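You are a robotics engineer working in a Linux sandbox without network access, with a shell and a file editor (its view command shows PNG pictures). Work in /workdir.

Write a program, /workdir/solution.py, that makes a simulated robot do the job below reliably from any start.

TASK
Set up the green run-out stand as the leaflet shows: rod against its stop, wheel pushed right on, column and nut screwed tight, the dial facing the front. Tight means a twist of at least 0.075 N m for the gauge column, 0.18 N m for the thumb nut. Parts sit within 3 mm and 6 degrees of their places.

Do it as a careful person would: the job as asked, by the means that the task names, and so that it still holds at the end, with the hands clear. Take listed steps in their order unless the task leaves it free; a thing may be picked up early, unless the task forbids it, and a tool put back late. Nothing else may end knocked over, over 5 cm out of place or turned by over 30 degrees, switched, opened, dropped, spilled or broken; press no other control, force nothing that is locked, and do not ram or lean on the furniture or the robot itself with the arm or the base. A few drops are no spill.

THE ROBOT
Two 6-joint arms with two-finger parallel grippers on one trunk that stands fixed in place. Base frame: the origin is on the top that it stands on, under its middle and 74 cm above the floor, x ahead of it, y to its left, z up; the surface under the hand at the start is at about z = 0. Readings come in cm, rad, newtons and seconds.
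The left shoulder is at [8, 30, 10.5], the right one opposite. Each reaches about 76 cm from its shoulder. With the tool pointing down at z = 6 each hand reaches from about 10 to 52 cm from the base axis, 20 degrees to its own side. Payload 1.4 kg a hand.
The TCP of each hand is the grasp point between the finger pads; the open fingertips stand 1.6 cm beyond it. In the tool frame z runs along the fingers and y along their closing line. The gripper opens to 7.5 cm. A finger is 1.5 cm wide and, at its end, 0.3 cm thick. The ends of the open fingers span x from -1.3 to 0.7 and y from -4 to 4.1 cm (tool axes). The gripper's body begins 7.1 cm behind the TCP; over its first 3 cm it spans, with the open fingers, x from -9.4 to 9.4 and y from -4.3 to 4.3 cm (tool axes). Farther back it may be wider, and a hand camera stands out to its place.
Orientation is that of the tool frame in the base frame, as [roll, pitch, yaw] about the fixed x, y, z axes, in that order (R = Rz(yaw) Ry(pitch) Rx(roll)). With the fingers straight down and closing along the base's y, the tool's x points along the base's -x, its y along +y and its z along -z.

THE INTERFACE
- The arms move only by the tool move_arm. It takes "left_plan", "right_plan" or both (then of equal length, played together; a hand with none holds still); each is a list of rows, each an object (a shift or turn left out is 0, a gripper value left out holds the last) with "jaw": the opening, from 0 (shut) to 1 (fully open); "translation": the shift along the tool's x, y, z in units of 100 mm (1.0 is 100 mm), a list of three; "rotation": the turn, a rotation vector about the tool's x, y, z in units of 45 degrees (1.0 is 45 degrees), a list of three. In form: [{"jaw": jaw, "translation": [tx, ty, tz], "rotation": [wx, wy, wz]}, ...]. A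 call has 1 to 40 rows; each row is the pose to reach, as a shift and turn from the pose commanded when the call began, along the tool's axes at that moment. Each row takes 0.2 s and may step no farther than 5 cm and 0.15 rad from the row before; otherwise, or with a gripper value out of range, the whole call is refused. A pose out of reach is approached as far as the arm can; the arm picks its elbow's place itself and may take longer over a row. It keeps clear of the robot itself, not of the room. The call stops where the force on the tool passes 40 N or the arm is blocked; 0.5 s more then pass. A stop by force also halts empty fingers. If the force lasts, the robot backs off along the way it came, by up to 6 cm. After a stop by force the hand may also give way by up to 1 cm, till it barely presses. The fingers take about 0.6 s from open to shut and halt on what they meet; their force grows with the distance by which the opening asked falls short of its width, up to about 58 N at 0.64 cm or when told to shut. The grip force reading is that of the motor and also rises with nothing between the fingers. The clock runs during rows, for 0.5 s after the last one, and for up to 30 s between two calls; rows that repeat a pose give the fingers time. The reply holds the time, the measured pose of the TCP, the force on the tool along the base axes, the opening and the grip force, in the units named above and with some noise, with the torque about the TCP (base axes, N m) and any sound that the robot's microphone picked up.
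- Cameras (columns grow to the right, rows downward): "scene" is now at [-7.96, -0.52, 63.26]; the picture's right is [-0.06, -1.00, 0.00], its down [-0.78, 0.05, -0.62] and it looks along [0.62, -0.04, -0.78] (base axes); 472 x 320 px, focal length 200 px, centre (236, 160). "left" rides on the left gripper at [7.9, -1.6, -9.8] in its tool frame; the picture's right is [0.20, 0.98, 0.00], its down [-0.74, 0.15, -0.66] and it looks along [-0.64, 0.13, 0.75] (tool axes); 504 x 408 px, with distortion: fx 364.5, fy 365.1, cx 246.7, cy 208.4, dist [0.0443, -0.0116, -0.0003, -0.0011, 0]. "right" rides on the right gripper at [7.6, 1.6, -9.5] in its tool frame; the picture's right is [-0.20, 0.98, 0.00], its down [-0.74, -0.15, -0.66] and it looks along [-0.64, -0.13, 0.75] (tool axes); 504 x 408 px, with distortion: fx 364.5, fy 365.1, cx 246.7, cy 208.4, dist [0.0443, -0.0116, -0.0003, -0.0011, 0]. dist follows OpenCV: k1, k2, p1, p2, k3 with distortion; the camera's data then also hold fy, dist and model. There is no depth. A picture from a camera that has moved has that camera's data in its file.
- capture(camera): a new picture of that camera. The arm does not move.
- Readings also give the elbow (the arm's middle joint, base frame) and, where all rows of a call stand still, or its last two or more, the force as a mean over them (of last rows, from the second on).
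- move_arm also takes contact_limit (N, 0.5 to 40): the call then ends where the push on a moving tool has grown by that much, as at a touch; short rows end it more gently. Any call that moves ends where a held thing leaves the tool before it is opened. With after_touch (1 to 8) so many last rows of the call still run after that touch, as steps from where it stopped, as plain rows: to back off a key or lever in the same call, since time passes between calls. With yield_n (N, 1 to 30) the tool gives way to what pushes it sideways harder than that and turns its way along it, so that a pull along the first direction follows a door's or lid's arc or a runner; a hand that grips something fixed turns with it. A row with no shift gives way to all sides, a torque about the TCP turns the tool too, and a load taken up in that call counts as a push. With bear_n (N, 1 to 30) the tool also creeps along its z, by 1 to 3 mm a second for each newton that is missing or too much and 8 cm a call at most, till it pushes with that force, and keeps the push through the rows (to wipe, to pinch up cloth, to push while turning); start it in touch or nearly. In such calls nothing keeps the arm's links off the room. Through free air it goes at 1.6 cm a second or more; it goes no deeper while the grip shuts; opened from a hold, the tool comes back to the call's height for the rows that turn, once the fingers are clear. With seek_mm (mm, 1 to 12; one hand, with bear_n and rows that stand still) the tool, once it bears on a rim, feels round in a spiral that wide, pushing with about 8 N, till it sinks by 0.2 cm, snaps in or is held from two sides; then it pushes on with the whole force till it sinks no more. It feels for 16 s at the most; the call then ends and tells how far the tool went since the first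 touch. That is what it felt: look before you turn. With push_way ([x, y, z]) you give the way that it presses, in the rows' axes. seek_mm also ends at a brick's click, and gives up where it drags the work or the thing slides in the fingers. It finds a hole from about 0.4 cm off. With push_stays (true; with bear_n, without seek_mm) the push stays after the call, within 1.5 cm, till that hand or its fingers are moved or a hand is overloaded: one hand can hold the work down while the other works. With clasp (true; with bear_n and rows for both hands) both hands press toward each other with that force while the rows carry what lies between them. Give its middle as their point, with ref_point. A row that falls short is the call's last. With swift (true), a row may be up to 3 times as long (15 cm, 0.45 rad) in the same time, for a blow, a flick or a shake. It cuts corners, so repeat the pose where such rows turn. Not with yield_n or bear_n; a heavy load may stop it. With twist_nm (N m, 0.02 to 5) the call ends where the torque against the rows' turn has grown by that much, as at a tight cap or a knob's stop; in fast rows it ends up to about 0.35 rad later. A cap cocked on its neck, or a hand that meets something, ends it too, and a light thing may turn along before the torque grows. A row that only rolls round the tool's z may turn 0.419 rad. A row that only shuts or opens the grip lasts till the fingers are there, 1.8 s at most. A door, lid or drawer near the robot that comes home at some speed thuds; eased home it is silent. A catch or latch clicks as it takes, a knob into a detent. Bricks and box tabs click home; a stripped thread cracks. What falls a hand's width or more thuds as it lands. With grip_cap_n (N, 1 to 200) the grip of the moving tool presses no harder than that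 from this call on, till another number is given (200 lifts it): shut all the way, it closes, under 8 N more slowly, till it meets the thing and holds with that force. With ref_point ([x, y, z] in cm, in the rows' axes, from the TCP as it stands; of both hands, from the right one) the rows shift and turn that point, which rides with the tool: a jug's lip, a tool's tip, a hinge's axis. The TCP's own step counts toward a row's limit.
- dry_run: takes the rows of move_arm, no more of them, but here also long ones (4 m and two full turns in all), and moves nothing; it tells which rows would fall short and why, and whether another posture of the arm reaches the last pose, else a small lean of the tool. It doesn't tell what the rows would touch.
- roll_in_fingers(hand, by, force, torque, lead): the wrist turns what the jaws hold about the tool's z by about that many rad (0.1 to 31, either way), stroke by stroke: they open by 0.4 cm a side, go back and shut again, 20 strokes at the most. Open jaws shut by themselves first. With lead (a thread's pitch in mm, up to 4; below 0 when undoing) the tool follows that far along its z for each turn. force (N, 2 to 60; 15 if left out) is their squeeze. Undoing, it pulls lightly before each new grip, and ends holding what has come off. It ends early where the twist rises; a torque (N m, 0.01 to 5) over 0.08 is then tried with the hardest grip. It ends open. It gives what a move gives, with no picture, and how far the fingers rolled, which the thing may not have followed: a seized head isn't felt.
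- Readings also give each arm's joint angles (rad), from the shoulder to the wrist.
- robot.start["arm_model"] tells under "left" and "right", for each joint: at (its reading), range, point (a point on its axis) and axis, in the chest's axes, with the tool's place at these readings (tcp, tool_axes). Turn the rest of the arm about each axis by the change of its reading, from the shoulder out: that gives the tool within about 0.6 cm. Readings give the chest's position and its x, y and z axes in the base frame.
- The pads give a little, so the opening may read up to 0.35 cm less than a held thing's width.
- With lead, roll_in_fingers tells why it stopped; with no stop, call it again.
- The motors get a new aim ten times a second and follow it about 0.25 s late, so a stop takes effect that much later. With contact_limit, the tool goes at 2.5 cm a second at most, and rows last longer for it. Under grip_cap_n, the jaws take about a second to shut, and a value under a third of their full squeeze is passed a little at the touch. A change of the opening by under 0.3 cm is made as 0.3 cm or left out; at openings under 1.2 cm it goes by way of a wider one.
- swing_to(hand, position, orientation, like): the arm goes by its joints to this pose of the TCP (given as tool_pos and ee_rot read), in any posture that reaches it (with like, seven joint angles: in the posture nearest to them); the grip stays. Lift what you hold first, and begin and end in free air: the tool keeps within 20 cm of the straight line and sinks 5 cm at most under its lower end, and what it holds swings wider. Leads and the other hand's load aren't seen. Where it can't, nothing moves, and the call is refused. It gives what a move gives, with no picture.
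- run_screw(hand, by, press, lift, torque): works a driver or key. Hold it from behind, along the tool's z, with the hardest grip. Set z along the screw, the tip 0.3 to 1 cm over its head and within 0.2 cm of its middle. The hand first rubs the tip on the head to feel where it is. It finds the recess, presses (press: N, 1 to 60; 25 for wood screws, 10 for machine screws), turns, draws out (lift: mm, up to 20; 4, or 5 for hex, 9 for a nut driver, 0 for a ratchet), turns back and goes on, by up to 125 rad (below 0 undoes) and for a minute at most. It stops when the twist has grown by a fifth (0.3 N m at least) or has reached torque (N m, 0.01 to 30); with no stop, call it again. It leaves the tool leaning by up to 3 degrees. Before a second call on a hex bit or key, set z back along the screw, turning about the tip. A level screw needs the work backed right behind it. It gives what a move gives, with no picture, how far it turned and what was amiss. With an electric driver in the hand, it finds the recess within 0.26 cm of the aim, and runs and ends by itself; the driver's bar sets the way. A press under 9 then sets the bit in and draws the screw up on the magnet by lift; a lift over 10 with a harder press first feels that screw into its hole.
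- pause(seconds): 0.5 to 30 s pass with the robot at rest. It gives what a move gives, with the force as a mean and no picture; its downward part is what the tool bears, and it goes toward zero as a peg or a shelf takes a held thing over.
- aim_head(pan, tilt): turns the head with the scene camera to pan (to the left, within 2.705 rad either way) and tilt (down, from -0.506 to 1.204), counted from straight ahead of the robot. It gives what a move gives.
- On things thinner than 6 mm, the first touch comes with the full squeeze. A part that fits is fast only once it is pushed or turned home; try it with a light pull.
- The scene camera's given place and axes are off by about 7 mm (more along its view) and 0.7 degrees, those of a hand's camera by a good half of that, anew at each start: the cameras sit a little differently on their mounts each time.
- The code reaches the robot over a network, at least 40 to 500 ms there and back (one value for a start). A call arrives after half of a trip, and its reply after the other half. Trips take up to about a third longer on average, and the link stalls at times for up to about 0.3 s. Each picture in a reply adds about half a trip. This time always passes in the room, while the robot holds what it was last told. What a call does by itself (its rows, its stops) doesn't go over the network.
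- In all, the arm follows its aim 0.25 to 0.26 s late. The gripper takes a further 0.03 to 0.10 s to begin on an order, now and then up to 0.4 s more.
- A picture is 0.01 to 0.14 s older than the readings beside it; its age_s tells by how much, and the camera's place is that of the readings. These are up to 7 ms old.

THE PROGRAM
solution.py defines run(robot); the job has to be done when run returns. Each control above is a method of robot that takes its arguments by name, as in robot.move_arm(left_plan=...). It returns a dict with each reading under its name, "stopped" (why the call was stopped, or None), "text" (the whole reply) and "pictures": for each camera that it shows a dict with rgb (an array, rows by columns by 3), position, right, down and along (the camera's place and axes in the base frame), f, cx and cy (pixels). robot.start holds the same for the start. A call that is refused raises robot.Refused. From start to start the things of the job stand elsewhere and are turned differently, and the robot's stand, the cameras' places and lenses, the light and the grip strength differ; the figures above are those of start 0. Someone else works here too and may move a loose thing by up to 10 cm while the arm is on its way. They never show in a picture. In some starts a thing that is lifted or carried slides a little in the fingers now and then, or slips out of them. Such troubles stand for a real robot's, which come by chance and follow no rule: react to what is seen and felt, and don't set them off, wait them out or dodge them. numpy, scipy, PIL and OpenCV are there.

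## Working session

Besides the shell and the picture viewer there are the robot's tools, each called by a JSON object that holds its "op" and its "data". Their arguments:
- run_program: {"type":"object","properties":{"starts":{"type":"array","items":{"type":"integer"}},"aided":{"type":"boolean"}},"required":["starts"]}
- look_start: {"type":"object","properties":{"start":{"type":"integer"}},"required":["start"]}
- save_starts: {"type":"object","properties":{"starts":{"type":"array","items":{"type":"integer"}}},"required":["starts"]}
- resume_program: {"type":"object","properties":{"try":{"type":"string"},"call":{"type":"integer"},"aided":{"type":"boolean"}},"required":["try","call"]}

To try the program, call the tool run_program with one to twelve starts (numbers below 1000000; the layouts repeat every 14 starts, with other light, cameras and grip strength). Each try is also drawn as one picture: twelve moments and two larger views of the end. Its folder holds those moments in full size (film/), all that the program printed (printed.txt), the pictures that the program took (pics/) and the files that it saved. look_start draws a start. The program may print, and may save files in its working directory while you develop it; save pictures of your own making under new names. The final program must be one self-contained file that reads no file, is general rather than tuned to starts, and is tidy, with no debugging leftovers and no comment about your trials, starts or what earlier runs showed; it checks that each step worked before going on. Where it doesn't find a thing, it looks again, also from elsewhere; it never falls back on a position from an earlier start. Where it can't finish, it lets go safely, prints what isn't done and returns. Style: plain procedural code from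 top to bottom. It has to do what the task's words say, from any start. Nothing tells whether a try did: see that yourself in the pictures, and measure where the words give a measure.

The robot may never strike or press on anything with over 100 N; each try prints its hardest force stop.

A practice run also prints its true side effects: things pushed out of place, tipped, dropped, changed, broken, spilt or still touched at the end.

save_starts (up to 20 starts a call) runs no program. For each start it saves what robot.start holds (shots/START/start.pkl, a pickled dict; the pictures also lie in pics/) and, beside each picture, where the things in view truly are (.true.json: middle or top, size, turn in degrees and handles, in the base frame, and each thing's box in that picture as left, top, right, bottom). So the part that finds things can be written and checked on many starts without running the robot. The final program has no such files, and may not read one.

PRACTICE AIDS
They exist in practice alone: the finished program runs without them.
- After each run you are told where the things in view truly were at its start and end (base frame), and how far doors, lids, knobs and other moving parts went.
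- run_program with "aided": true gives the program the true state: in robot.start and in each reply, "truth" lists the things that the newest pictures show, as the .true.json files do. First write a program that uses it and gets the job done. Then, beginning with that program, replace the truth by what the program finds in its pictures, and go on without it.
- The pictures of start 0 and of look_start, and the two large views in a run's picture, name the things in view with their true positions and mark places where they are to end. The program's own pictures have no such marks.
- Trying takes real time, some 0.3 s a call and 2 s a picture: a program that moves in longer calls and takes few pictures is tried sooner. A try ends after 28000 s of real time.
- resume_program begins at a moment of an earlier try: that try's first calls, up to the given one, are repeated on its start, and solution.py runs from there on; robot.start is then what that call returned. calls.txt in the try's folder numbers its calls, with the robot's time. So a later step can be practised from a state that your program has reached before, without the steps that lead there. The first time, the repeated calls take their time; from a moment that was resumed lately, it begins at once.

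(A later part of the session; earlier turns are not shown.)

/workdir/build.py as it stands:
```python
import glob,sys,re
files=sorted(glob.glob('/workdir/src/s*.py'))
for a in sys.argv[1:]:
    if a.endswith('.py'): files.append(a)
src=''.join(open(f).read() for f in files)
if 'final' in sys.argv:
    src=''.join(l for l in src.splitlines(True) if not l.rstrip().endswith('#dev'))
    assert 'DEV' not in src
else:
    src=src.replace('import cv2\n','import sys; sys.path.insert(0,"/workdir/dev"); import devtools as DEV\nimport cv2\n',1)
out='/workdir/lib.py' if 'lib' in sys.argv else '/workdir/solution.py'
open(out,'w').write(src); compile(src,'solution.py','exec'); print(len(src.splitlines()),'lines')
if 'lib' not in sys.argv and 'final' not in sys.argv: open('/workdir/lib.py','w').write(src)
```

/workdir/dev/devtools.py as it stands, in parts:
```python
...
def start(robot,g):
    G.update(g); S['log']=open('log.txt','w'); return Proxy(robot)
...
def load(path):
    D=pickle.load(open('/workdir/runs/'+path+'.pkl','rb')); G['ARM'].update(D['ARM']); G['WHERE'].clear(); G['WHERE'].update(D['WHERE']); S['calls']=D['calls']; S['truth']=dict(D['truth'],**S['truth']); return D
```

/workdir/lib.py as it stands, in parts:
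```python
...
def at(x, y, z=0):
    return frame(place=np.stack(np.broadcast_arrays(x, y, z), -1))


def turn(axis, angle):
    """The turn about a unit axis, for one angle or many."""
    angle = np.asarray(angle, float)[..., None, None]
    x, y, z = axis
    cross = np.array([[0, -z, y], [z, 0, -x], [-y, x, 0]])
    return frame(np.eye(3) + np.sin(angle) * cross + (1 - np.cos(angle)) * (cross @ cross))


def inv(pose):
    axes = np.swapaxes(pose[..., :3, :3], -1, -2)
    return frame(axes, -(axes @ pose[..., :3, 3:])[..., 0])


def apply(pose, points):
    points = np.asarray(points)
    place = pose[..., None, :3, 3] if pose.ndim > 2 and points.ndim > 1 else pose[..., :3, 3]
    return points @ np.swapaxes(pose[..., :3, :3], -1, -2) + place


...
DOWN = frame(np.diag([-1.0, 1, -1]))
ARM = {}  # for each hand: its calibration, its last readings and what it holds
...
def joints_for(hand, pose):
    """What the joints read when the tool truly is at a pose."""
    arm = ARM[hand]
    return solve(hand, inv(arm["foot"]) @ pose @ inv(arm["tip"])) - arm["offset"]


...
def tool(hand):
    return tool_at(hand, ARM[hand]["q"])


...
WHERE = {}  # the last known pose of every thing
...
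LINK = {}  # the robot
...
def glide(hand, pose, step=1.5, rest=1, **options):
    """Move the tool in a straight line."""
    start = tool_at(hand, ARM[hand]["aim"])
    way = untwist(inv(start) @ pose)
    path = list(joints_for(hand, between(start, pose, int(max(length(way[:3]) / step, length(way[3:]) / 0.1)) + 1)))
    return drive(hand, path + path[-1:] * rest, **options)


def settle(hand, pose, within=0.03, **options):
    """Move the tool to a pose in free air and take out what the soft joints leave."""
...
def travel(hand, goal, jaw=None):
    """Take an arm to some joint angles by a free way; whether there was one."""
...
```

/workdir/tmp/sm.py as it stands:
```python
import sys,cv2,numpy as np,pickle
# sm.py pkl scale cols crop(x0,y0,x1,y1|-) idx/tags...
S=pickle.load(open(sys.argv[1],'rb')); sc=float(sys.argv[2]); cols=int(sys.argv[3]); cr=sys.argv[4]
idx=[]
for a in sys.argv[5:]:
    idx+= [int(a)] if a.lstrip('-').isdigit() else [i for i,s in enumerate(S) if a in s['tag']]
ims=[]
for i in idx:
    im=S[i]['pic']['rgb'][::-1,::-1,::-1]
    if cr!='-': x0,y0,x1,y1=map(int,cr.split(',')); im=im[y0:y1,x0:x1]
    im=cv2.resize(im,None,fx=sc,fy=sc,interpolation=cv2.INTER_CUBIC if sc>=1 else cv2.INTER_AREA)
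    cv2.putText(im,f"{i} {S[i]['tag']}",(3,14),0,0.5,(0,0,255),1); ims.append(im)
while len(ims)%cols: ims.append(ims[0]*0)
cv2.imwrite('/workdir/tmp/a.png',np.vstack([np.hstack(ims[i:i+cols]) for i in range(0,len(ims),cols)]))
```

```bash
cd /workdir && grep drift runs/009_start0/log.txt | head -8 | cut -c1-120; cut -c1-175 runs/012*/log.txt | sed 's/cpu[0-9]*//; s/  */ /g'
```

```text
[10 16s cpu0]  drift [-0.031 -0.072 -0.039  0.     0.002 -0.   ]
[13 22s cpu1]  drift [ 0.003  0.134 -0.064  0.001  0.001 -0.   ]
[16 25s cpu1]  drift [-0.027  0.15  -0.06   0.001  0.002 -0.001]
[19 28s cpu1]  drift [-0.035  0.162 -0.057  0.002  0.002 -0.   ]
[23 38s cpu1]  drift [-0.046 -0.163 -0.035  0.001  0.002  0.   ]
[27 50s cpu2]  drift [-0.069 -0.093 -0.061 -0.     0.001 -0.   ]
[29 54s cpu2]  drift [-0.069 -0.004  0.013  0.001  0.001 -0.001]
[31 58s cpu2]  drift [-0.048 -0.071 -0.043  0.002  0.002  0.   ]
[124 252s ] mv l 15 [6.07 7.04 6.31] lag [-0.07 -0.04 -0.31] [-0. 0.011 0.001] F [-0.4 0. 0.1] T [-0.02 -0.08 0. ] w 0.6 0.0 
[125 253s ] mv l 2 [6.04 7.03 6.32] lag [-0.04 -0.03 -0.32] [0.003 0.002 0.001] F [-1.5 1. 0.6] T [-0.16 -0.2 -0.03] w 0.6 0.2 
[125 253s ] err [0.038 0.035 0.319] [-0.003 -0.002 -0.001]
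[126 255s ] mv l 2 [6.02 6.99 6.29] lag [-0.02 0.01 -0.29] [0.005 0.004 0.001] F [ 1.5 -1.2 4.5] T [-0.17 -0.25 -0.02] w 0.6 0.1 
[126 255s ] err [ 0.018 -0.006 0.291] [-0.005 -0.004 -0.001]
[127 256s ] mv l 2 [5.99 6.96 6.28] lag [ 0.01 0.04 -0.28] [ 0.008 -0.001 -0.001] F [-0.8 -0.1 4. ] T [-0.32 -0.35 -0.06] w 0.6 0.0 
[127 256s ] err [-0.012 -0.044 0.285] [-0.008 0.001 0.001]
[128 257s ] mv l 2 [6.03 6.99 6.27] lag [-0.03 0.01 -0.27] [ 0.006 0.003 -0.002] F [-4.2 3.2 3.4] T [-0.2 -0.24 0.08] w 0.6 0.0 
[128 257s ] err [ 0.028 -0.005 0.27 ] [-0.006 -0.003 0.002]
[129 258s ] mv l 2 [5.96 6.91 6.26] lag [ 0.04 0.09 -0.26] [0.005 0.004 0.001] F [-0.8 0.9 5.7] T [-0.52 -0.53 0.01] w 0.6 0.0 
[129 258s ] err [-0.043 -0.089 0.26 ] [-0.005 -0.004 -0.001]
[130 260s ] mv l 2 [5.97 6.95 6.3 ] lag [ 0.03 0.05 -0.3 ] [0. 0.001 0.001] F [-3.3 2.1 5.4] T [-0.57 -0.57 0.01] w 0.6 0.0 
[130 260s ] err [-0.033 -0.049 0.295] [-0. -0.001 -0.001]
[131 261s ] mv l 2 [5.98 6.96 6.29] lag [ 0.02 0.04 -0.29] [0. 0.001 0.001] F [-1. 0. 9.2] T [-0.57 -0.59 -0.04] w 0.6 0.1 
[131 261s ] err [-0.023 -0.038 0.285] [-0. -0.001 -0.001]
[132 261s ] drift [ 0.041 -0.02 0.015 0.001 0.001 -0.002]
[132 261s ] look [139] [148] true-model [ 0.014 -0.119 0.067] [ 0. 0.006 -0.001]
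[132 261s ] steps
[133 262s ] mv l 2 [6.04 7.02 6.27] lag [ 0.06 -0.02 -0.27] [-0. 0.001 0.001] F [-0.5 0. 9.6] T [-0.67 -0.68 0. ] w 0.6 0.0 
[133 262s ] err [-0.062 0.024 0.266]
[134 264s ] mv l 2 [6.05 7.04 6.26] lag [ 0.05 -0.04 -0.26] [0.002 0. 0.003] F [-0.8 0.4 10.6] T [-0.76 -0.76 -0.06] w 0.6 0.1 
[134 264s ] err [-0.052 0.035 0.257]
[135 265s ] mv l 2 [6.05 6.98 6.14] lag [ 0.05 0.02 -0.14] [ 0.013 -0. -0.001] F [-2.8 1. 10.1] T [-0.75 -0.74 -0.03] w 0.6 0.1 
[135 265s ] err [-0.051 -0.02 0.139]
[136 266s ] mv l 2 [6.05 7.01 6.16] lag [ 0.05 0.09 -0.16] [ 0.011 -0.003 -0.001] F [-3.5 2. 11.3] T [-0.85 -0.88 -0.04] w 0.6 0.0 
[136 266s ] err [-0.051 -0.089 0.164]
[137 268s ] mv l 2 [6.07 7.03 6.18] lag [ 0.03 0.07 -0.18] [0.003 0.002 0.003] F [-3.6 2.6 10.6] T [-0.97 -0.88 -0.05] w 0.6 0.0 
[137 268s ] err [-0.032 -0.074 0.179]
[138 269s ] mv l 2 [6.1 7.06 6.24] lag [ 0. 0.04 -0.24] [ 0. -0.002 0.003] F [-0.5 -0.3 12.3] T [-1. -0.93 -0.05] w 0.6 0.1 
[138 269s ] err [-0.002 -0.043 0.244]
[139 270s ] mv l 2 [6.08 7.02 6.17] lag [-0.08 0.08 -0.17] [0.004 0.004 0.003] F [-1.6 2. 14.1] T [-1.04 -0.92 -0.05] w 0.6 0.0 
[139 270s ] err [ 0.078 -0.084 0.172]
[140 271s ] mv l 2 [6.12 7.01 6.08] lag [-0.12 0.09 -0.08] [0.011 0.01 0.001] F [-3.4 1.6 12.6] T [-1. -0.93 -0.08] w 0.6 0.0 
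[140 271s ] err [ 0.119 -0.092 0.082]
[141 272s ] mv l 2 [6.09 7.03 6.13] lag [-0.09 0.07 -0.13] [ 0.005 0.009 -0.001] F [-4.3 2.5 11.6] T [-1.08 -1.08 -0.09] w 0.6 0.0 
[141 272s ] err [ 0.088 -0.075 0.128]
[142 274s ] mv l 2 [6.07 7.06 6.16] lag [-0.07 -0.06 -0.16] [-0. 0.002 -0.001] F [-4.5 3.2 13. ] T [-1.11 -1.11 -0.08] w 0.6 0.1 
[142 274s ] err [0.068 0.056 0.158]
[143 275s ] mv l 2 [6.05 7.02 6.15] lag [-0.05 -0.02 -0.15] [0.001 0.004 0.001] F [-2.3 1.7 13.5] T [-1.14 -1.02 -0.09] w 0.6 0.1 
[143 275s ] err [0.048 0.025 0.15 ]
[144 276s ] mv l 2 [6.03 7.01 6.16] lag [-0.03 -0.01 -0.16] [-0. 0.002 0.001] F [-4.4 3.6 13.5] T [-1.22 -1.18 -0.14] w 0.6 0.2 
[144 276s ] err [0.028 0.014 0.158]
[144 276s ] press
[145 278s ] mv l 3 [6.1 6.99 6.02] lag [-0.1 0.01 -1.02] [ 0.007 0.01 -0.001] F [-4.1 3.2 19.1] T [-1.44 -1.4 -0.08] w 0.6 0.1 
[146 279s ] mv l 3 [6.15 6.96 5.89] lag [-0.15 0.04 -1.69] [ 0.015 0.02 -0.001] F [-5. 4.4 20.2] T [-1.58 -1.59 -0.11] w 0.6 0.1 
[147 279s ] drift [ 0.028 -0.059 -0.001 -0. 0.002 0. ]
[147 279s ] look [128] [140] true-model [-0.031 -0.16 0.194] [-0.005 0.004 -0.004]
[148 281s ] mv l 3 [6.15 6.96 5.87] lag [-0.15 0.04 -1.97] [ 0.015 0.02 -0.001] F [-4.1 3.8 21.8] T [-1.69 -1.67 -0.05] w 0.6 0.0 
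[149 282s ] mv l 3 [6.15 6.94 5.85] lag [-0.15 0.06 -2.15] [ 0.015 0.022 -0.001] F [-3.9 4.8 22.4] T [-1.75 -1.72 -0.07] w 0.6 0.1 
[150 284s ] mv l 3 [6.16 6.9 5.8 ] lag [-0.16 0.1 -2.3 ] [0.021 0.026 0.001] F [-7.8 6.4 21.1] T [-1.79 -1.78 -0.07] w 0.6 0.0 
[151 285s ] mv l 3 [6.18 6.91 5.76] lag [-0.18 0.09 -2.46] [0.023 0.025 0.001] F [-5. 4.8 22.2] T [-1.82 -1.86 -0.07] w 0.6 0.0 
[152 285s ] drift [ 0.027 -0.055 -0.005 0. 0.001 -0.001]
[152 285s ] look [124] [137] true-model [-0.026 -0.168 0.218] [-0.005 0.003 -0.004]
[153 287s ] mv l 3 [6.21 6.87 5.72] lag [-0.21 0.13 -2.62] [0.026 0.029 0.001] F [-7.3 4.8 23.3] T [-1.86 -1.9 -0.11] w 0.6 0.2 
[154 288s ] mv l 3 [6.2 6.87 5.64] lag [-0.2 0.13 -2.74] [0.028 0.032 0.001] F [-6.4 5.3 24.1] T [-1.92 -1.88 -0.05] w 0.6 0.0 
[155 290s ] mv l 3 [6.19 6.87 5.47] lag [-0.19 0.13 -2.87] [0.027 0.031 0.001] F [-6.8 5.6 23.6] T [-1.95 -1.93 -0.06] w 0.6 0.1 
[156 291s ] mv l 3 [6.18 6.89 5.26] lag [-0.18 0.11 -2.96] [0.027 0.028 0.001] F [-5.7 6. 25.6] T [-2. -2.07 -0.09] w 0.6 0.0 
[157 291s ] drift [ 0.026 -0.061 -0. -0. 0.001 -0.001]
[157 291s ] look [26] [132] true-model [-0.064 0.013 0.141] [-0.001 -0.002 -0.002]
[158 293s ] mv l 3 [6.17 6.86 5.5 ] lag [-0.17 0.14 -2.6 ] [0.03 0.031 0.001] F [-8.1 7.3 23.1] T [-1.92 -1.96 -0.07] w 0.6 0.0 
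[159 295s ] mv l 3 [6.15 6.85 5.78] lag [-0.15 0.15 -2.28] [0.026 0.026 0.001] F [-8.9 7.4 21.5] T [-1.77 -1.82 -0.1 ] w 0.6 0.0 
[160 296s ] mv l 3 [6.16 6.86 5.8 ] lag [-0.16 0.14 -1.8 ] [0.024 0.024 0.001] F [-8. 6.2 19.3] T [-1.71 -1.71 -0.09] w 0.6 0.0 
[161 298s ] mv l 3 [6.12 6.92 5.9 ] lag [-0.12 0.08 -1.4 ] [0.016 0.016 0.001] F [-4.9 4.5 19.6] T [-1.53 -1.49 -0.09] w 0.6 0.1 
```

```bash
cd /workdir && ls runs/012_start0/film runs/012_start0/shots; python - <<'E'
import cv2,glob,numpy as np
f=sorted(glob.glob('runs/012_start0/film/*')); print(cv2.imread(f[-1]).shape, cv2.imread('runs/012_start0/film.png').shape)
E
```

```text
runs/012_start0/film:
00_0s.png
01_16s.png
02_28s.png
03_54s.png
04_77s.png
05_101s.png
06_117s.png
07_148s.png
08_184s.png
09_228s.png
10_255s.png
11_298s.png

runs/012_start0/shots:
0132.pkl
0147.pkl
0152.pkl
0157.pkl
(400, 640, 3) (1000, 1280, 3)
```

View /workdir/runs/012_start0/film.png

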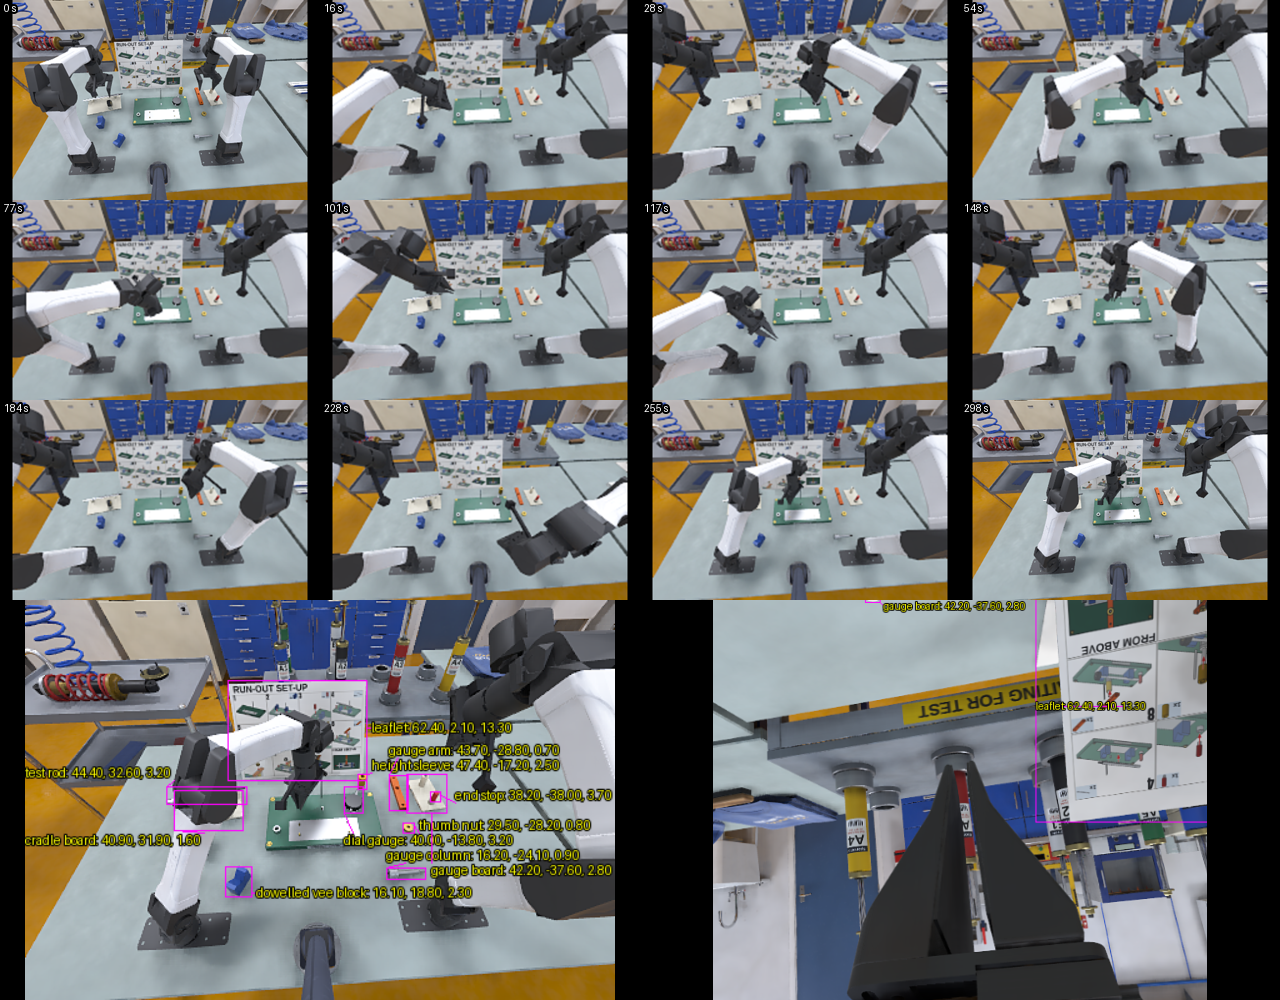

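```bash
cd /workdir && python tmp/sm.py runs/005_start7/shots.pkl 0.8 3 - grip
```

```text
(no output)
```

View /workdir/tmp/a.png

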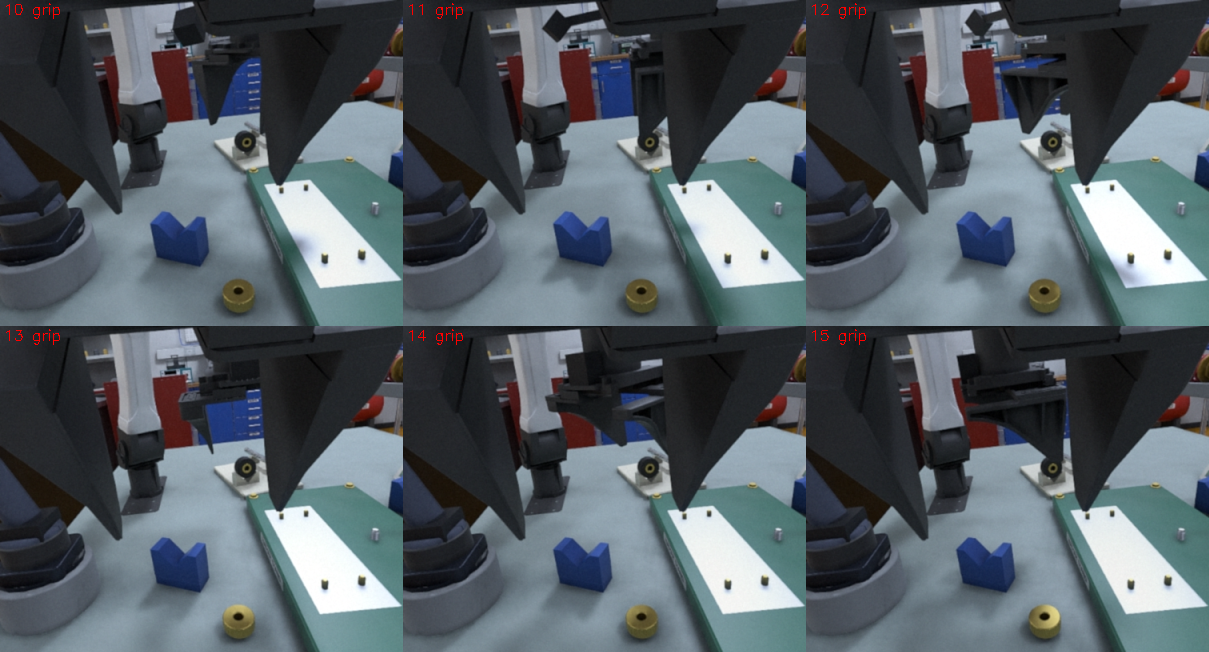

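```bash
cd /workdir && cat > dev/main_x1.py <<'E'

def run(robot):
    robot = DEV.start(robot, globals()); LINK['robot'] = robot
    DEV.load('009_start0/survey')
    import pickle
    WHERE.pop('leaflet'); WHERE.update(pickle.load(open('/workdir/tmp/det0.pkl', 'rb')))
    h = 'left'
    R = turn(Z, -0.9) @ DOWN
    first = True
    for x, y in ((-2, 1.8), (-3.5, 1.8), (-5, 1.8), (-6.5, 1.8), (-8, 1.8), (-9.3, 1.8), (-10.3, 1.8), (-8, 3.2), (-8, 4.4), (-8, 5.4), (-4, 3.2), (-4, 4.4), (-0.5, 3), (-0.5, 4.4), (0, 0), (-4.4, 0), (-8, 0), (1.6, 2.5)):
        p = np.array([11.6, 0, 0]) - apply(R, (x, y, 0))
        P = at(p[0], p[1], 13.6) @ R
        if first: travel(h, joints_for(h, P), jaw=3); first = False
        else: glide(h, P)
        settle(h, P, 0.1)
        r = glide(h, at(p[0], p[1], 4.3) @ R, contact_limit=4)
        DEV.say('PROBE', x, y, apply(inv(tool(h)), (11.6, 0, 11.29)), ARM[h]['force'], r['stopped'])
        glide(h, P)
E
python build.py dev/main_x1.py
```

```text
1202 lines
```

{"op": "resume_program", "data": {"try": "009_start0", "call": 123}}

```text
start 0: the program ran to its end; ended at 385 s after 125 calls; force stops 0; side effects: none; picture: runs/013_start0/film.png
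truly, at the start (base frame, cm): dowelled vee block middle [16.1, 18.8, 2.3], turned 64.0 degrees; dowelled vee block middle [27.0, 30.6, 2.3], turned 95.0 degrees; end stop middle [38.2, -38.0, 3.7], turned -84.0 degrees; test rod middle [44.4, 32.6, 3.2], turned -79.0 degrees; turning wheel middle [38.5, 27.4, 4.2], turned -79.0 degrees; height sleeve middle [47.4, -17.2, 2.5], turned -88.0 degrees; gauge arm middle [43.7, -28.8, 0.7], turned -90.0 degrees; dial gauge middle [40.0, -13.8, 3.2], turned -112.0 degrees; gauge column middle [16.2, -24.1, 0.9], turned -147.0 degrees; thumb nut middle [29.5, -28.2, 0.8], turned 48.0 degrees; cradle board middle [40.9, 31.9, 1.6], turned -79.0 degrees; gauge board middle [42.2, -37.6, 2.8], turned -84.0 degrees; leaflet middle [62.4, 2.1, 13.3], turned -90.0 degrees
truly, at the end (base frame, cm): dowelled vee block middle [16.1, 18.8, 2.3], turned 64.0 degrees; end stop middle [38.2, -38.0, 3.7], turned -84.0 degrees; test rod middle [44.4, 32.6, 3.2], turned -79.0 degrees; height sleeve middle [47.4, -17.2, 2.5], turned -88.0 degrees; gauge arm middle [43.7, -28.8, 0.7], turned -90.0 degrees; dial gauge middle [40.0, -13.8, 3.2], turned -112.0 degrees; gauge column middle [16.2, -24.1, 0.9], turned -147.0 degrees; thumb nut middle [29.5, -28.2, 0.8], turned 48.0 degrees; leaflet middle [62.4, 2.1, 13.3], turned -90.0 degrees; gauge board middle [42.2, -37.6, 2.8], turned -84.0 degrees; cradle board middle [40.9, 31.9, 1.6], turned -79.0 degrees
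```

```bash
cd /workdir && grep PROBE runs/013*/log.txt | cut -c1-200 | sed 's/cpu[0-9]*//; s/  */ /g'; sed -n 1,14p runs/013*/log.txt | cut -c1-250 | sed 's/cpu[0-9]*//; s/  */ /g'
```

```text
[128 257s ] PROBE -2 1.8 [-8.014 -4.686 7.929] [-0.4 -2.2 0.6] stopped in row 1 (left hand): the force on the tool changed by as much as was asked; the commanded pose now lies on the row's line,
[135 265s ] PROBE -3.5 1.8 [-7.773 -2.65 5.748] [ 1.2 -0.6 1.2] stopped in row 2 (left hand): the force on the tool changed by as much as was asked; the commanded pose now lies on the row's lin
[142 273s ] PROBE -5 1.8 [-7.835 -1.885 5.081] [ 6.5 -6.2 4.7] stopped in row 1 (left hand): the force on the tool changed by as much as was asked; the commanded pose now lies on the row's line,
[149 280s ] PROBE -6.5 1.8 [-8.016 -1.027 4.256] [ 0.5 0.2 -1.5] stopped in row 1 (left hand): the force on the tool changed by as much as was asked; the commanded pose now lies on the row's lin
[156 287s ] PROBE -8 1.8 [-8.44 -0.144 3.507] [-0.5 -0.4 -0.9] stopped in row 1 (left hand): the force on the tool changed by as much as was asked; the commanded pose now lies on the row's line,
[163 295s ] PROBE -9.3 1.8 [-9.002 0.616 2.98 ] [ 1.3 -0.5 0.1] stopped in row 1 (left hand): the force on the tool changed by as much as was asked; the commanded pose now lies on the row's lin
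[170 302s ] PROBE -10.3 1.8 [-9.745 1.045 2.305] [-0.9 0.5 -1.1] stopped in row 1 (left hand): the force on the tool changed by as much as was asked; the commanded pose now lies on the row's li
[177 310s ] PROBE -8 3.2 [-9.684 1.775 2.119] [ 5.5 -4.3 2.7] stopped in row 1 (left hand): the force on the tool changed by as much as was asked; the commanded pose now lies on the row's line,
[184 317s ] PROBE -8 4.4 [-9.448 2.68 1.723] [ 0.1 0. -1. ] stopped in row 1 (left hand): the force on the tool changed by as much as was asked; the commanded pose now lies on the row's line,
[191 325s ] PROBE -8 5.4 [-9.357 3.389 1.672] [-0.5 1.1 -0.3] stopped in row 1 (left hand): the force on the tool changed by as much as was asked; the commanded pose now lies on the row's line,
[198 332s ] PROBE -4 3.2 [-8.83 3.552 1.358] [-1. 0.7 -0.7] stopped in row 1 (left hand): the force on the tool changed by as much as was asked; the commanded pose now lies on the row's line,
[205 340s ] PROBE -4 4.4 [-8.376 3.651 1.445] [0. 1. 0.3] stopped in row 1 (left hand): the force on the tool changed by as much as was asked; the commanded pose now lies on the row's line, as
[212 347s ] PROBE -0.5 3 [-7.677 3.651 1.141] [ 4. -3.2 2. ] stopped in row 1 (left hand): the force on the tool changed by as much as was asked; the commanded pose now lies on the row's line,
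[219 354s ] PROBE -0.5 4.4 [-7.201 3.763 1.145] [-0.6 0.9 0.1] stopped in row 1 (left hand): the force on the tool changed by as much as was asked; the commanded pose now lies on the row's lin
[226 362s ] PROBE 0 0 [-6.709 3.556 0.968] [-0.2 0.2 -1.6] stopped in row 1 (left hand): the force on the tool changed by as much as was asked; the commanded pose now lies on the row's line, as
[233 369s ] PROBE -4.4 0 [-6.715 3.015 0.934] [-1. 0.2 -0.2] stopped in row 1 (left hand): the force on the tool changed by as much as was asked; the commanded pose now lies on the row's line,
[240 377s ] PROBE -8 0 [-7.289 2.35 0.854] [-0.4 0.1 -0.7] stopped in row 1 (left hand): the force on the tool changed by as much as was asked; the commanded pose now lies on the row's line, a
[247 384s ] PROBE 1.6 2.5 [-6.889 2.243 0.787] [-1.9 1.4 -0.6] stopped in row 1 (left hand): the force on the tool changed by as much as was asked; the commanded pose now lies on the row's line
[123 248s ] no route left [ 0.768 1.075 0.234 1.889 1.521 -0.157]
[124 253s ] mv l 27 [ 6.47 10.82 19.21] lag [-0.67 -7.28 -7.99] [ 0.101 0.24 -0.277] F [-1.8 1.5 -2.1] T [ 0.04 -0.04 0.02] w 0.6 0.0 left hand out of reach, approached as far as the arm can: row 19 (row 19: joint 4 at its end (1 is at the 
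[125 254s ] mv l 10 [ 6.54 10.27 18.79] lag [-0.74 -6.73 -7.57] [ 0.099 0.236 -0.265] F [-0.3 0. -0.5] T [-0.03 0. 0.02] w 0.6 0.1 left hand out of reach, approached as far as the arm can: row 1 (row 1: joint 4 at its end (1 is at the sh
[126 255s ] mv l 9 [ 6.6 9.75 18.25] lag [-0.8 -6.22 -7.03] [ 0.099 0.223 -0.245] F [-2.2 1.9 -1.1] T [ 0.04 -0.05 0.02] w 0.6 0.0 left hand out of reach, approached as far as the arm can: row 1 (row 1: joint 4 at its end (1 is at the sho
[127 256s ] mv l 9 [ 6.63 9.22 17.8 ] lag [-0.83 -5.68 -6.59] [ 0.097 0.212 -0.23 ] F [-4.9 3.5 -3.4] T [ 0.02 -0.02 0.04] w 0.6 0.2 left hand out of reach, approached as far as the arm can: row 1 (row 1: joint 4 at its end (1 is at the sho
[128 257s ] mv l 12 [ 6.68 9.17 17.68] lag [ 1.44 -7.9 -13.79] [ 0.096 0.208 -0.228] F [-0.4 -2.2 0.6] T [ 0. -0.02 0.01] w 0.6 0.1 stopped in row 1 (left hand): the force on the tool changed by as much as was asked; the commanded pose 
[128 257s ] PROBE -2 1.8 [-8.014 -4.686 7.929] [-0.4 -2.2 0.6] stopped in row 1 (left hand): the force on the tool changed by as much as was asked; the commanded pose now lies on the row's line, as far along as the tool got
[129 258s ] mv l 8 [ 6.67 9.08 17.65] lag [-0.87 -5.54 -6.43] [ 0.096 0.21 -0.221] F [-2.1 0.9 -1.4] T [-0.02 -0.04 0.01] w 0.6 0.0 left hand out of reach, approached as far as the arm can: row 1 (row 1: joint 4 at its end (1 is at the sho
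[130 259s ] mv l 7 [ 6.71 8.79 17.39] lag [-1.01 -4.9 -5.59] [ 0.094 0.204 -0.215] F [-2.3 0.6 -1.3] T [ 0.02 -0.03 0.01] w 0.6 0.1 left hand out of reach, approached as far as the arm can: row 1 (row 1: joint 4 at its end (1 is at the sho
[131 260s ] mv l 7 [ 6.76 8.62 17.22] lag [-1.06 -4.73 -5.42] [ 0.093 0.199 -0.206] F [ 6.3 -4.7 4.3] T [0.02 0.07 0.04] w 0.6 0.1 left hand out of reach, approached as far as the arm can: row 1 (row 1: joint 4 at its end (1 is at the should
[132 262s ] mv l 7 [ 6.67 8.31 16.91] lag [-0.97 -4.43 -5.11] [ 0.094 0.194 -0.197] F [ 6. -5.5 4.1] T [0.03 0.06 0.02] w 0.6 0.1 left hand out of reach, approached as far as the arm can: row 1 (row 1: joint 4 at its end (1 is at the should
[133 263s ] mv l 7 [ 6.72 8.13 16.75] lag [-1.02 -4.25 -4.95] [ 0.092 0.19 -0.19 ] F [ 6.1 -4. 4.1] T [0.01 0.04 0.03] w 0.6 0.1 left hand out of reach, approached as far as the arm can: row 1 (row 1: joint 4 at its end (1 is at the should
[134 264s ] mv l 6 [ 6.72 7.9 16.38] lag [-1.02 -4.02 -4.58] [ 0.091 0.181 -0.186] F [-2.3 2.8 -1.7] T [-0.05 -0.03 0. ] w 0.6 0.1 left hand out of reach, approached as far as the arm can: row 1 (row 1: joint 4 at its end (1 is at the sho
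[135 265s ] mv l 11 [ 6.66 7.52 15.71] lag [ 1.36 -5.89 -11.41] [ 0.087 0.171 -0.171] F [ 1.2 -0.6 1.2] T [ 0.01 -0.01 -0.02] w 0.6 0.0 stopped in row 2 (left hand): the force on the tool changed by as much as was asked; the commanded pose 
```

```bash
cd /workdir; ls; wc -l src/*.py; cat build.py; cat src/s0*.py src/s1*.py
```

```text
build.py
dev
lib.py
pics
runs
shots
solution.py
src
start0
tmp
  159 src/s1_frames.py
  175 src/s2_shapes.py
   91 src/s3_parts.py
  177 src/s4_vision.py
  209 src/s5_motion.py
  210 src/s6_calibrate.py
  153 src/s7_find.py
    9 src/s9_main.py
 1183 total
import glob,sys,re
files=sorted(glob.glob('/workdir/src/s*.py'))
for a in sys.argv[1:]:
    if a.endswith('.py'): files.append(a)
src=''.join(open(f).read() for f in files)
if 'final' in sys.argv:
    src=''.join(l for l in src.splitlines(True) if not l.rstrip().endswith('#dev'))
    assert 'DEV' not in src
else:
    src=src.replace('import cv2\n','import sys; sys.path.insert(0,"/workdir/dev"); import devtools as DEV\nimport cv2\n',1)
out='/workdir/lib.py' if 'lib' in sys.argv else '/workdir/solution.py'
open(out,'w').write(src); compile(src,'solution.py','exec'); print(len(src.splitlines()),'lines')
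if 'lib' not in sys.argv and 'final' not in sys.argv: open('/workdir/lib.py','w').write(src)
"""Set up the run-out stand as its leaflet shows.

The hand cameras find the stand, and the stand then serves as the target that
calibrates both arms. Every part is found by matching its edges, picked up, measured
in the hand, steered onto its seat under both cameras and checked there.

Lengths are in cm. Poses are 4 x 4 matrices in the stand's frame: the origin is on
the table under the middle of the steel plate, x runs to the back, y to the left.
"""
import cv2
import numpy as np
from scipy.spatial import ConvexHull
from scipy.spatial.transform import Rotation

cv2.setNumThreads(1)
X, Y, Z = np.eye(3)
SAME = np.eye(4)
SIDE = {"left": 1.0, "right": -1.0}
OTHER = {"left": "right", "right": "left"}
RANDOM = np.random.default_rng(0)


class Trouble(Exception):
    """A step did not go as planned."""


# ---------------------------------------------------------------- poses

def frame(axes=np.eye(3), place=(0, 0, 0)):
    axes, place = np.asarray(axes, float), np.asarray(place, float)
    pose = np.zeros(np.broadcast_shapes(axes.shape[:-2], place.shape[:-1]) + (4, 4))
    pose[..., :3, :3], pose[..., :3, 3], pose[..., 3, 3] = axes, place, 1
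    return pose


def at(x, y, z=0):
    return frame(place=np.stack(np.broadcast_arrays(x, y, z), -1))


def turn(axis, angle):
    """The turn about a unit axis, for one angle or many."""
    angle = np.asarray(angle, float)[..., None, None]
    x, y, z = axis
    cross = np.array([[0, -z, y], [z, 0, -x], [-y, x, 0]])
    return frame(np.eye(3) + np.sin(angle) * cross + (1 - np.cos(angle)) * (cross @ cross))


def inv(pose):
    axes = np.swapaxes(pose[..., :3, :3], -1, -2)
    return frame(axes, -(axes @ pose[..., :3, 3:])[..., 0])


def apply(pose, points):
    points = np.asarray(points)
    place = pose[..., None, :3, 3] if pose.ndim > 2 and points.ndim > 1 else pose[..., :3, 3]
    return points @ np.swapaxes(pose[..., :3, :3], -1, -2) + place


def twist(step):
    """The pose that shifts by step[:3] and turns by the rotation vector step[3:]."""
    step = np.asarray(step, float)
    return frame(Rotation.from_rotvec(step[..., 3:6]).as_matrix(), step[..., :3])


def untwist(pose):
    return np.concatenate([pose[..., :3, 3], Rotation.from_matrix(pose[..., :3, :3]).as_rotvec()], -1)


def length(vectors):
    return np.linalg.norm(vectors, axis=-1)


def unit(vectors):
    return vectors / np.maximum(length(vectors), 1e-12)[..., None]


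def grid(*axes):
    return np.stack(np.meshgrid(*axes, indexing="ij"), -1).reshape(-1, len(axes))


def around(count):
    return np.arange(count) * 2 * np.pi / count


def between(start, end, count):
    """Poses on the straight way from start to end, the end included."""
    share = np.arange(1, count + 1)[:, None] / count
    return start @ twist(share * untwist(inv(start) @ end))


# ---------------------------------------------------------------- the arms' joints

LOW = np.array([-2.583, -1.536, 0.39, -1.536, 0.035, -2.059])
HIGH = np.array([3.019, 2.059, 3.054, 1.536, 3.107, 2.059])
UPPER_ARM, FOREARM, WRIST, TOOL = 26.4, (-6, 0, 24.5), 7.4, (4.4, 0, 16.63)
DOWN = frame(np.diag([-1.0, 1, -1]))

ARM = {}  # for each hand: its calibration, its last readings and what it holds


def chain(hand, q):
    """The frames of the links and of the tool, seen from the arm's foot."""
    side = SIDE[hand]
    links = [at(0, 0, 10.5) @ turn(Z, -side * q[..., 0])]
    for offset, axis, angle in (((2, 0, 0), Y, q[..., 1]), ((0, 0, UPPER_ARM), Y, q[..., 2]),
                                (FOREARM, Y, q[..., 3]), ((0, 0, WRIST), X, side * (np.pi / 2 - q[..., 4])),
                                ((0, 0, 0), Z, -side * q[..., 5])):
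        links.append(links[-1] @ at(*offset) @ turn(axis, angle))
    return links + [links[-1] @ at(*TOOL)]


def solve(hand, pose):
    """The joint angles for a tool pose seen from the arm's foot; a straight elbow if it is too far."""
    side = SIDE[hand]
    wrist = pose[..., :3, 3] - pose[..., :3, :3] @ np.array(TOOL) - (0, 0, 10.5)
    swing = np.arctan2(wrist[..., 1], wrist[..., 0])
    local = turn(Z, -swing) @ pose
    pitch = np.arctan2(local[..., 0, 2], local[..., 2, 2]) % (2 * np.pi)
    lean = -np.arcsin(np.clip(local[..., 1, 2], -1, 1))
    rest = turn(X, -lean) @ turn(Y, -pitch) @ local
    out = length(wrist[..., :2]) - 2 - WRIST * np.sin(pitch)
    up = wrist[..., 2] - WRIST * np.cos(pitch)
    first, second = UPPER_ARM, length(FOREARM)
    bend = np.arccos(np.clip((out ** 2 + up ** 2 - first ** 2 - second ** 2) / (2 * first * second), -1, 1))
    shoulder = np.arctan2(out, up) - np.arctan2(second * np.sin(bend), first + second * np.cos(bend))
    elbow = bend + np.arctan2(-FOREARM[0], FOREARM[2])
    return np.stack([-side * swing, shoulder, elbow, pitch - shoulder - elbow, np.pi / 2 - side * lean,
                     -side * np.arctan2(rest[..., 1, 0], rest[..., 0, 0])], -1)


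def foot(hand):
    return at(6, 30 * SIDE[hand])


def tool_at(hand, q):
    """Where the tool truly is when the joints read q."""
    arm = ARM[hand]
    return arm["foot"] @ chain(hand, q + arm["offset"])[-1] @ arm["tip"]


def joints_for(hand, pose):
    """What the joints read when the tool truly is at a pose."""
    arm = ARM[hand]
    return solve(hand, inv(arm["foot"]) @ pose @ inv(arm["tip"])) - arm["offset"]


def leeway(hand, q):
    """How far the joints are from the nearest limit, as read and in truth, and the wrist from over the foot."""
    offset = ARM[hand]["offset"]
    shoulder, elbow, pitch = np.moveaxis(np.cumsum(q[..., 1:4], -1), -1, 0)
    out = 2 + UPPER_ARM * np.sin(shoulder) + FOREARM[2] * np.sin(elbow) + FOREARM[0] * np.cos(elbow) + WRIST * np.sin(pitch)
    limits = np.minimum(q + np.minimum(offset, 0) - LOW, HIGH - q - np.maximum(offset, 0)).min(-1)
    return np.minimum(limits, (out - 9) / 40)


def tool(hand):
    return tool_at(hand, ARM[hand]["q"])

cat: 'src/s0*.py': No such file or directory
```

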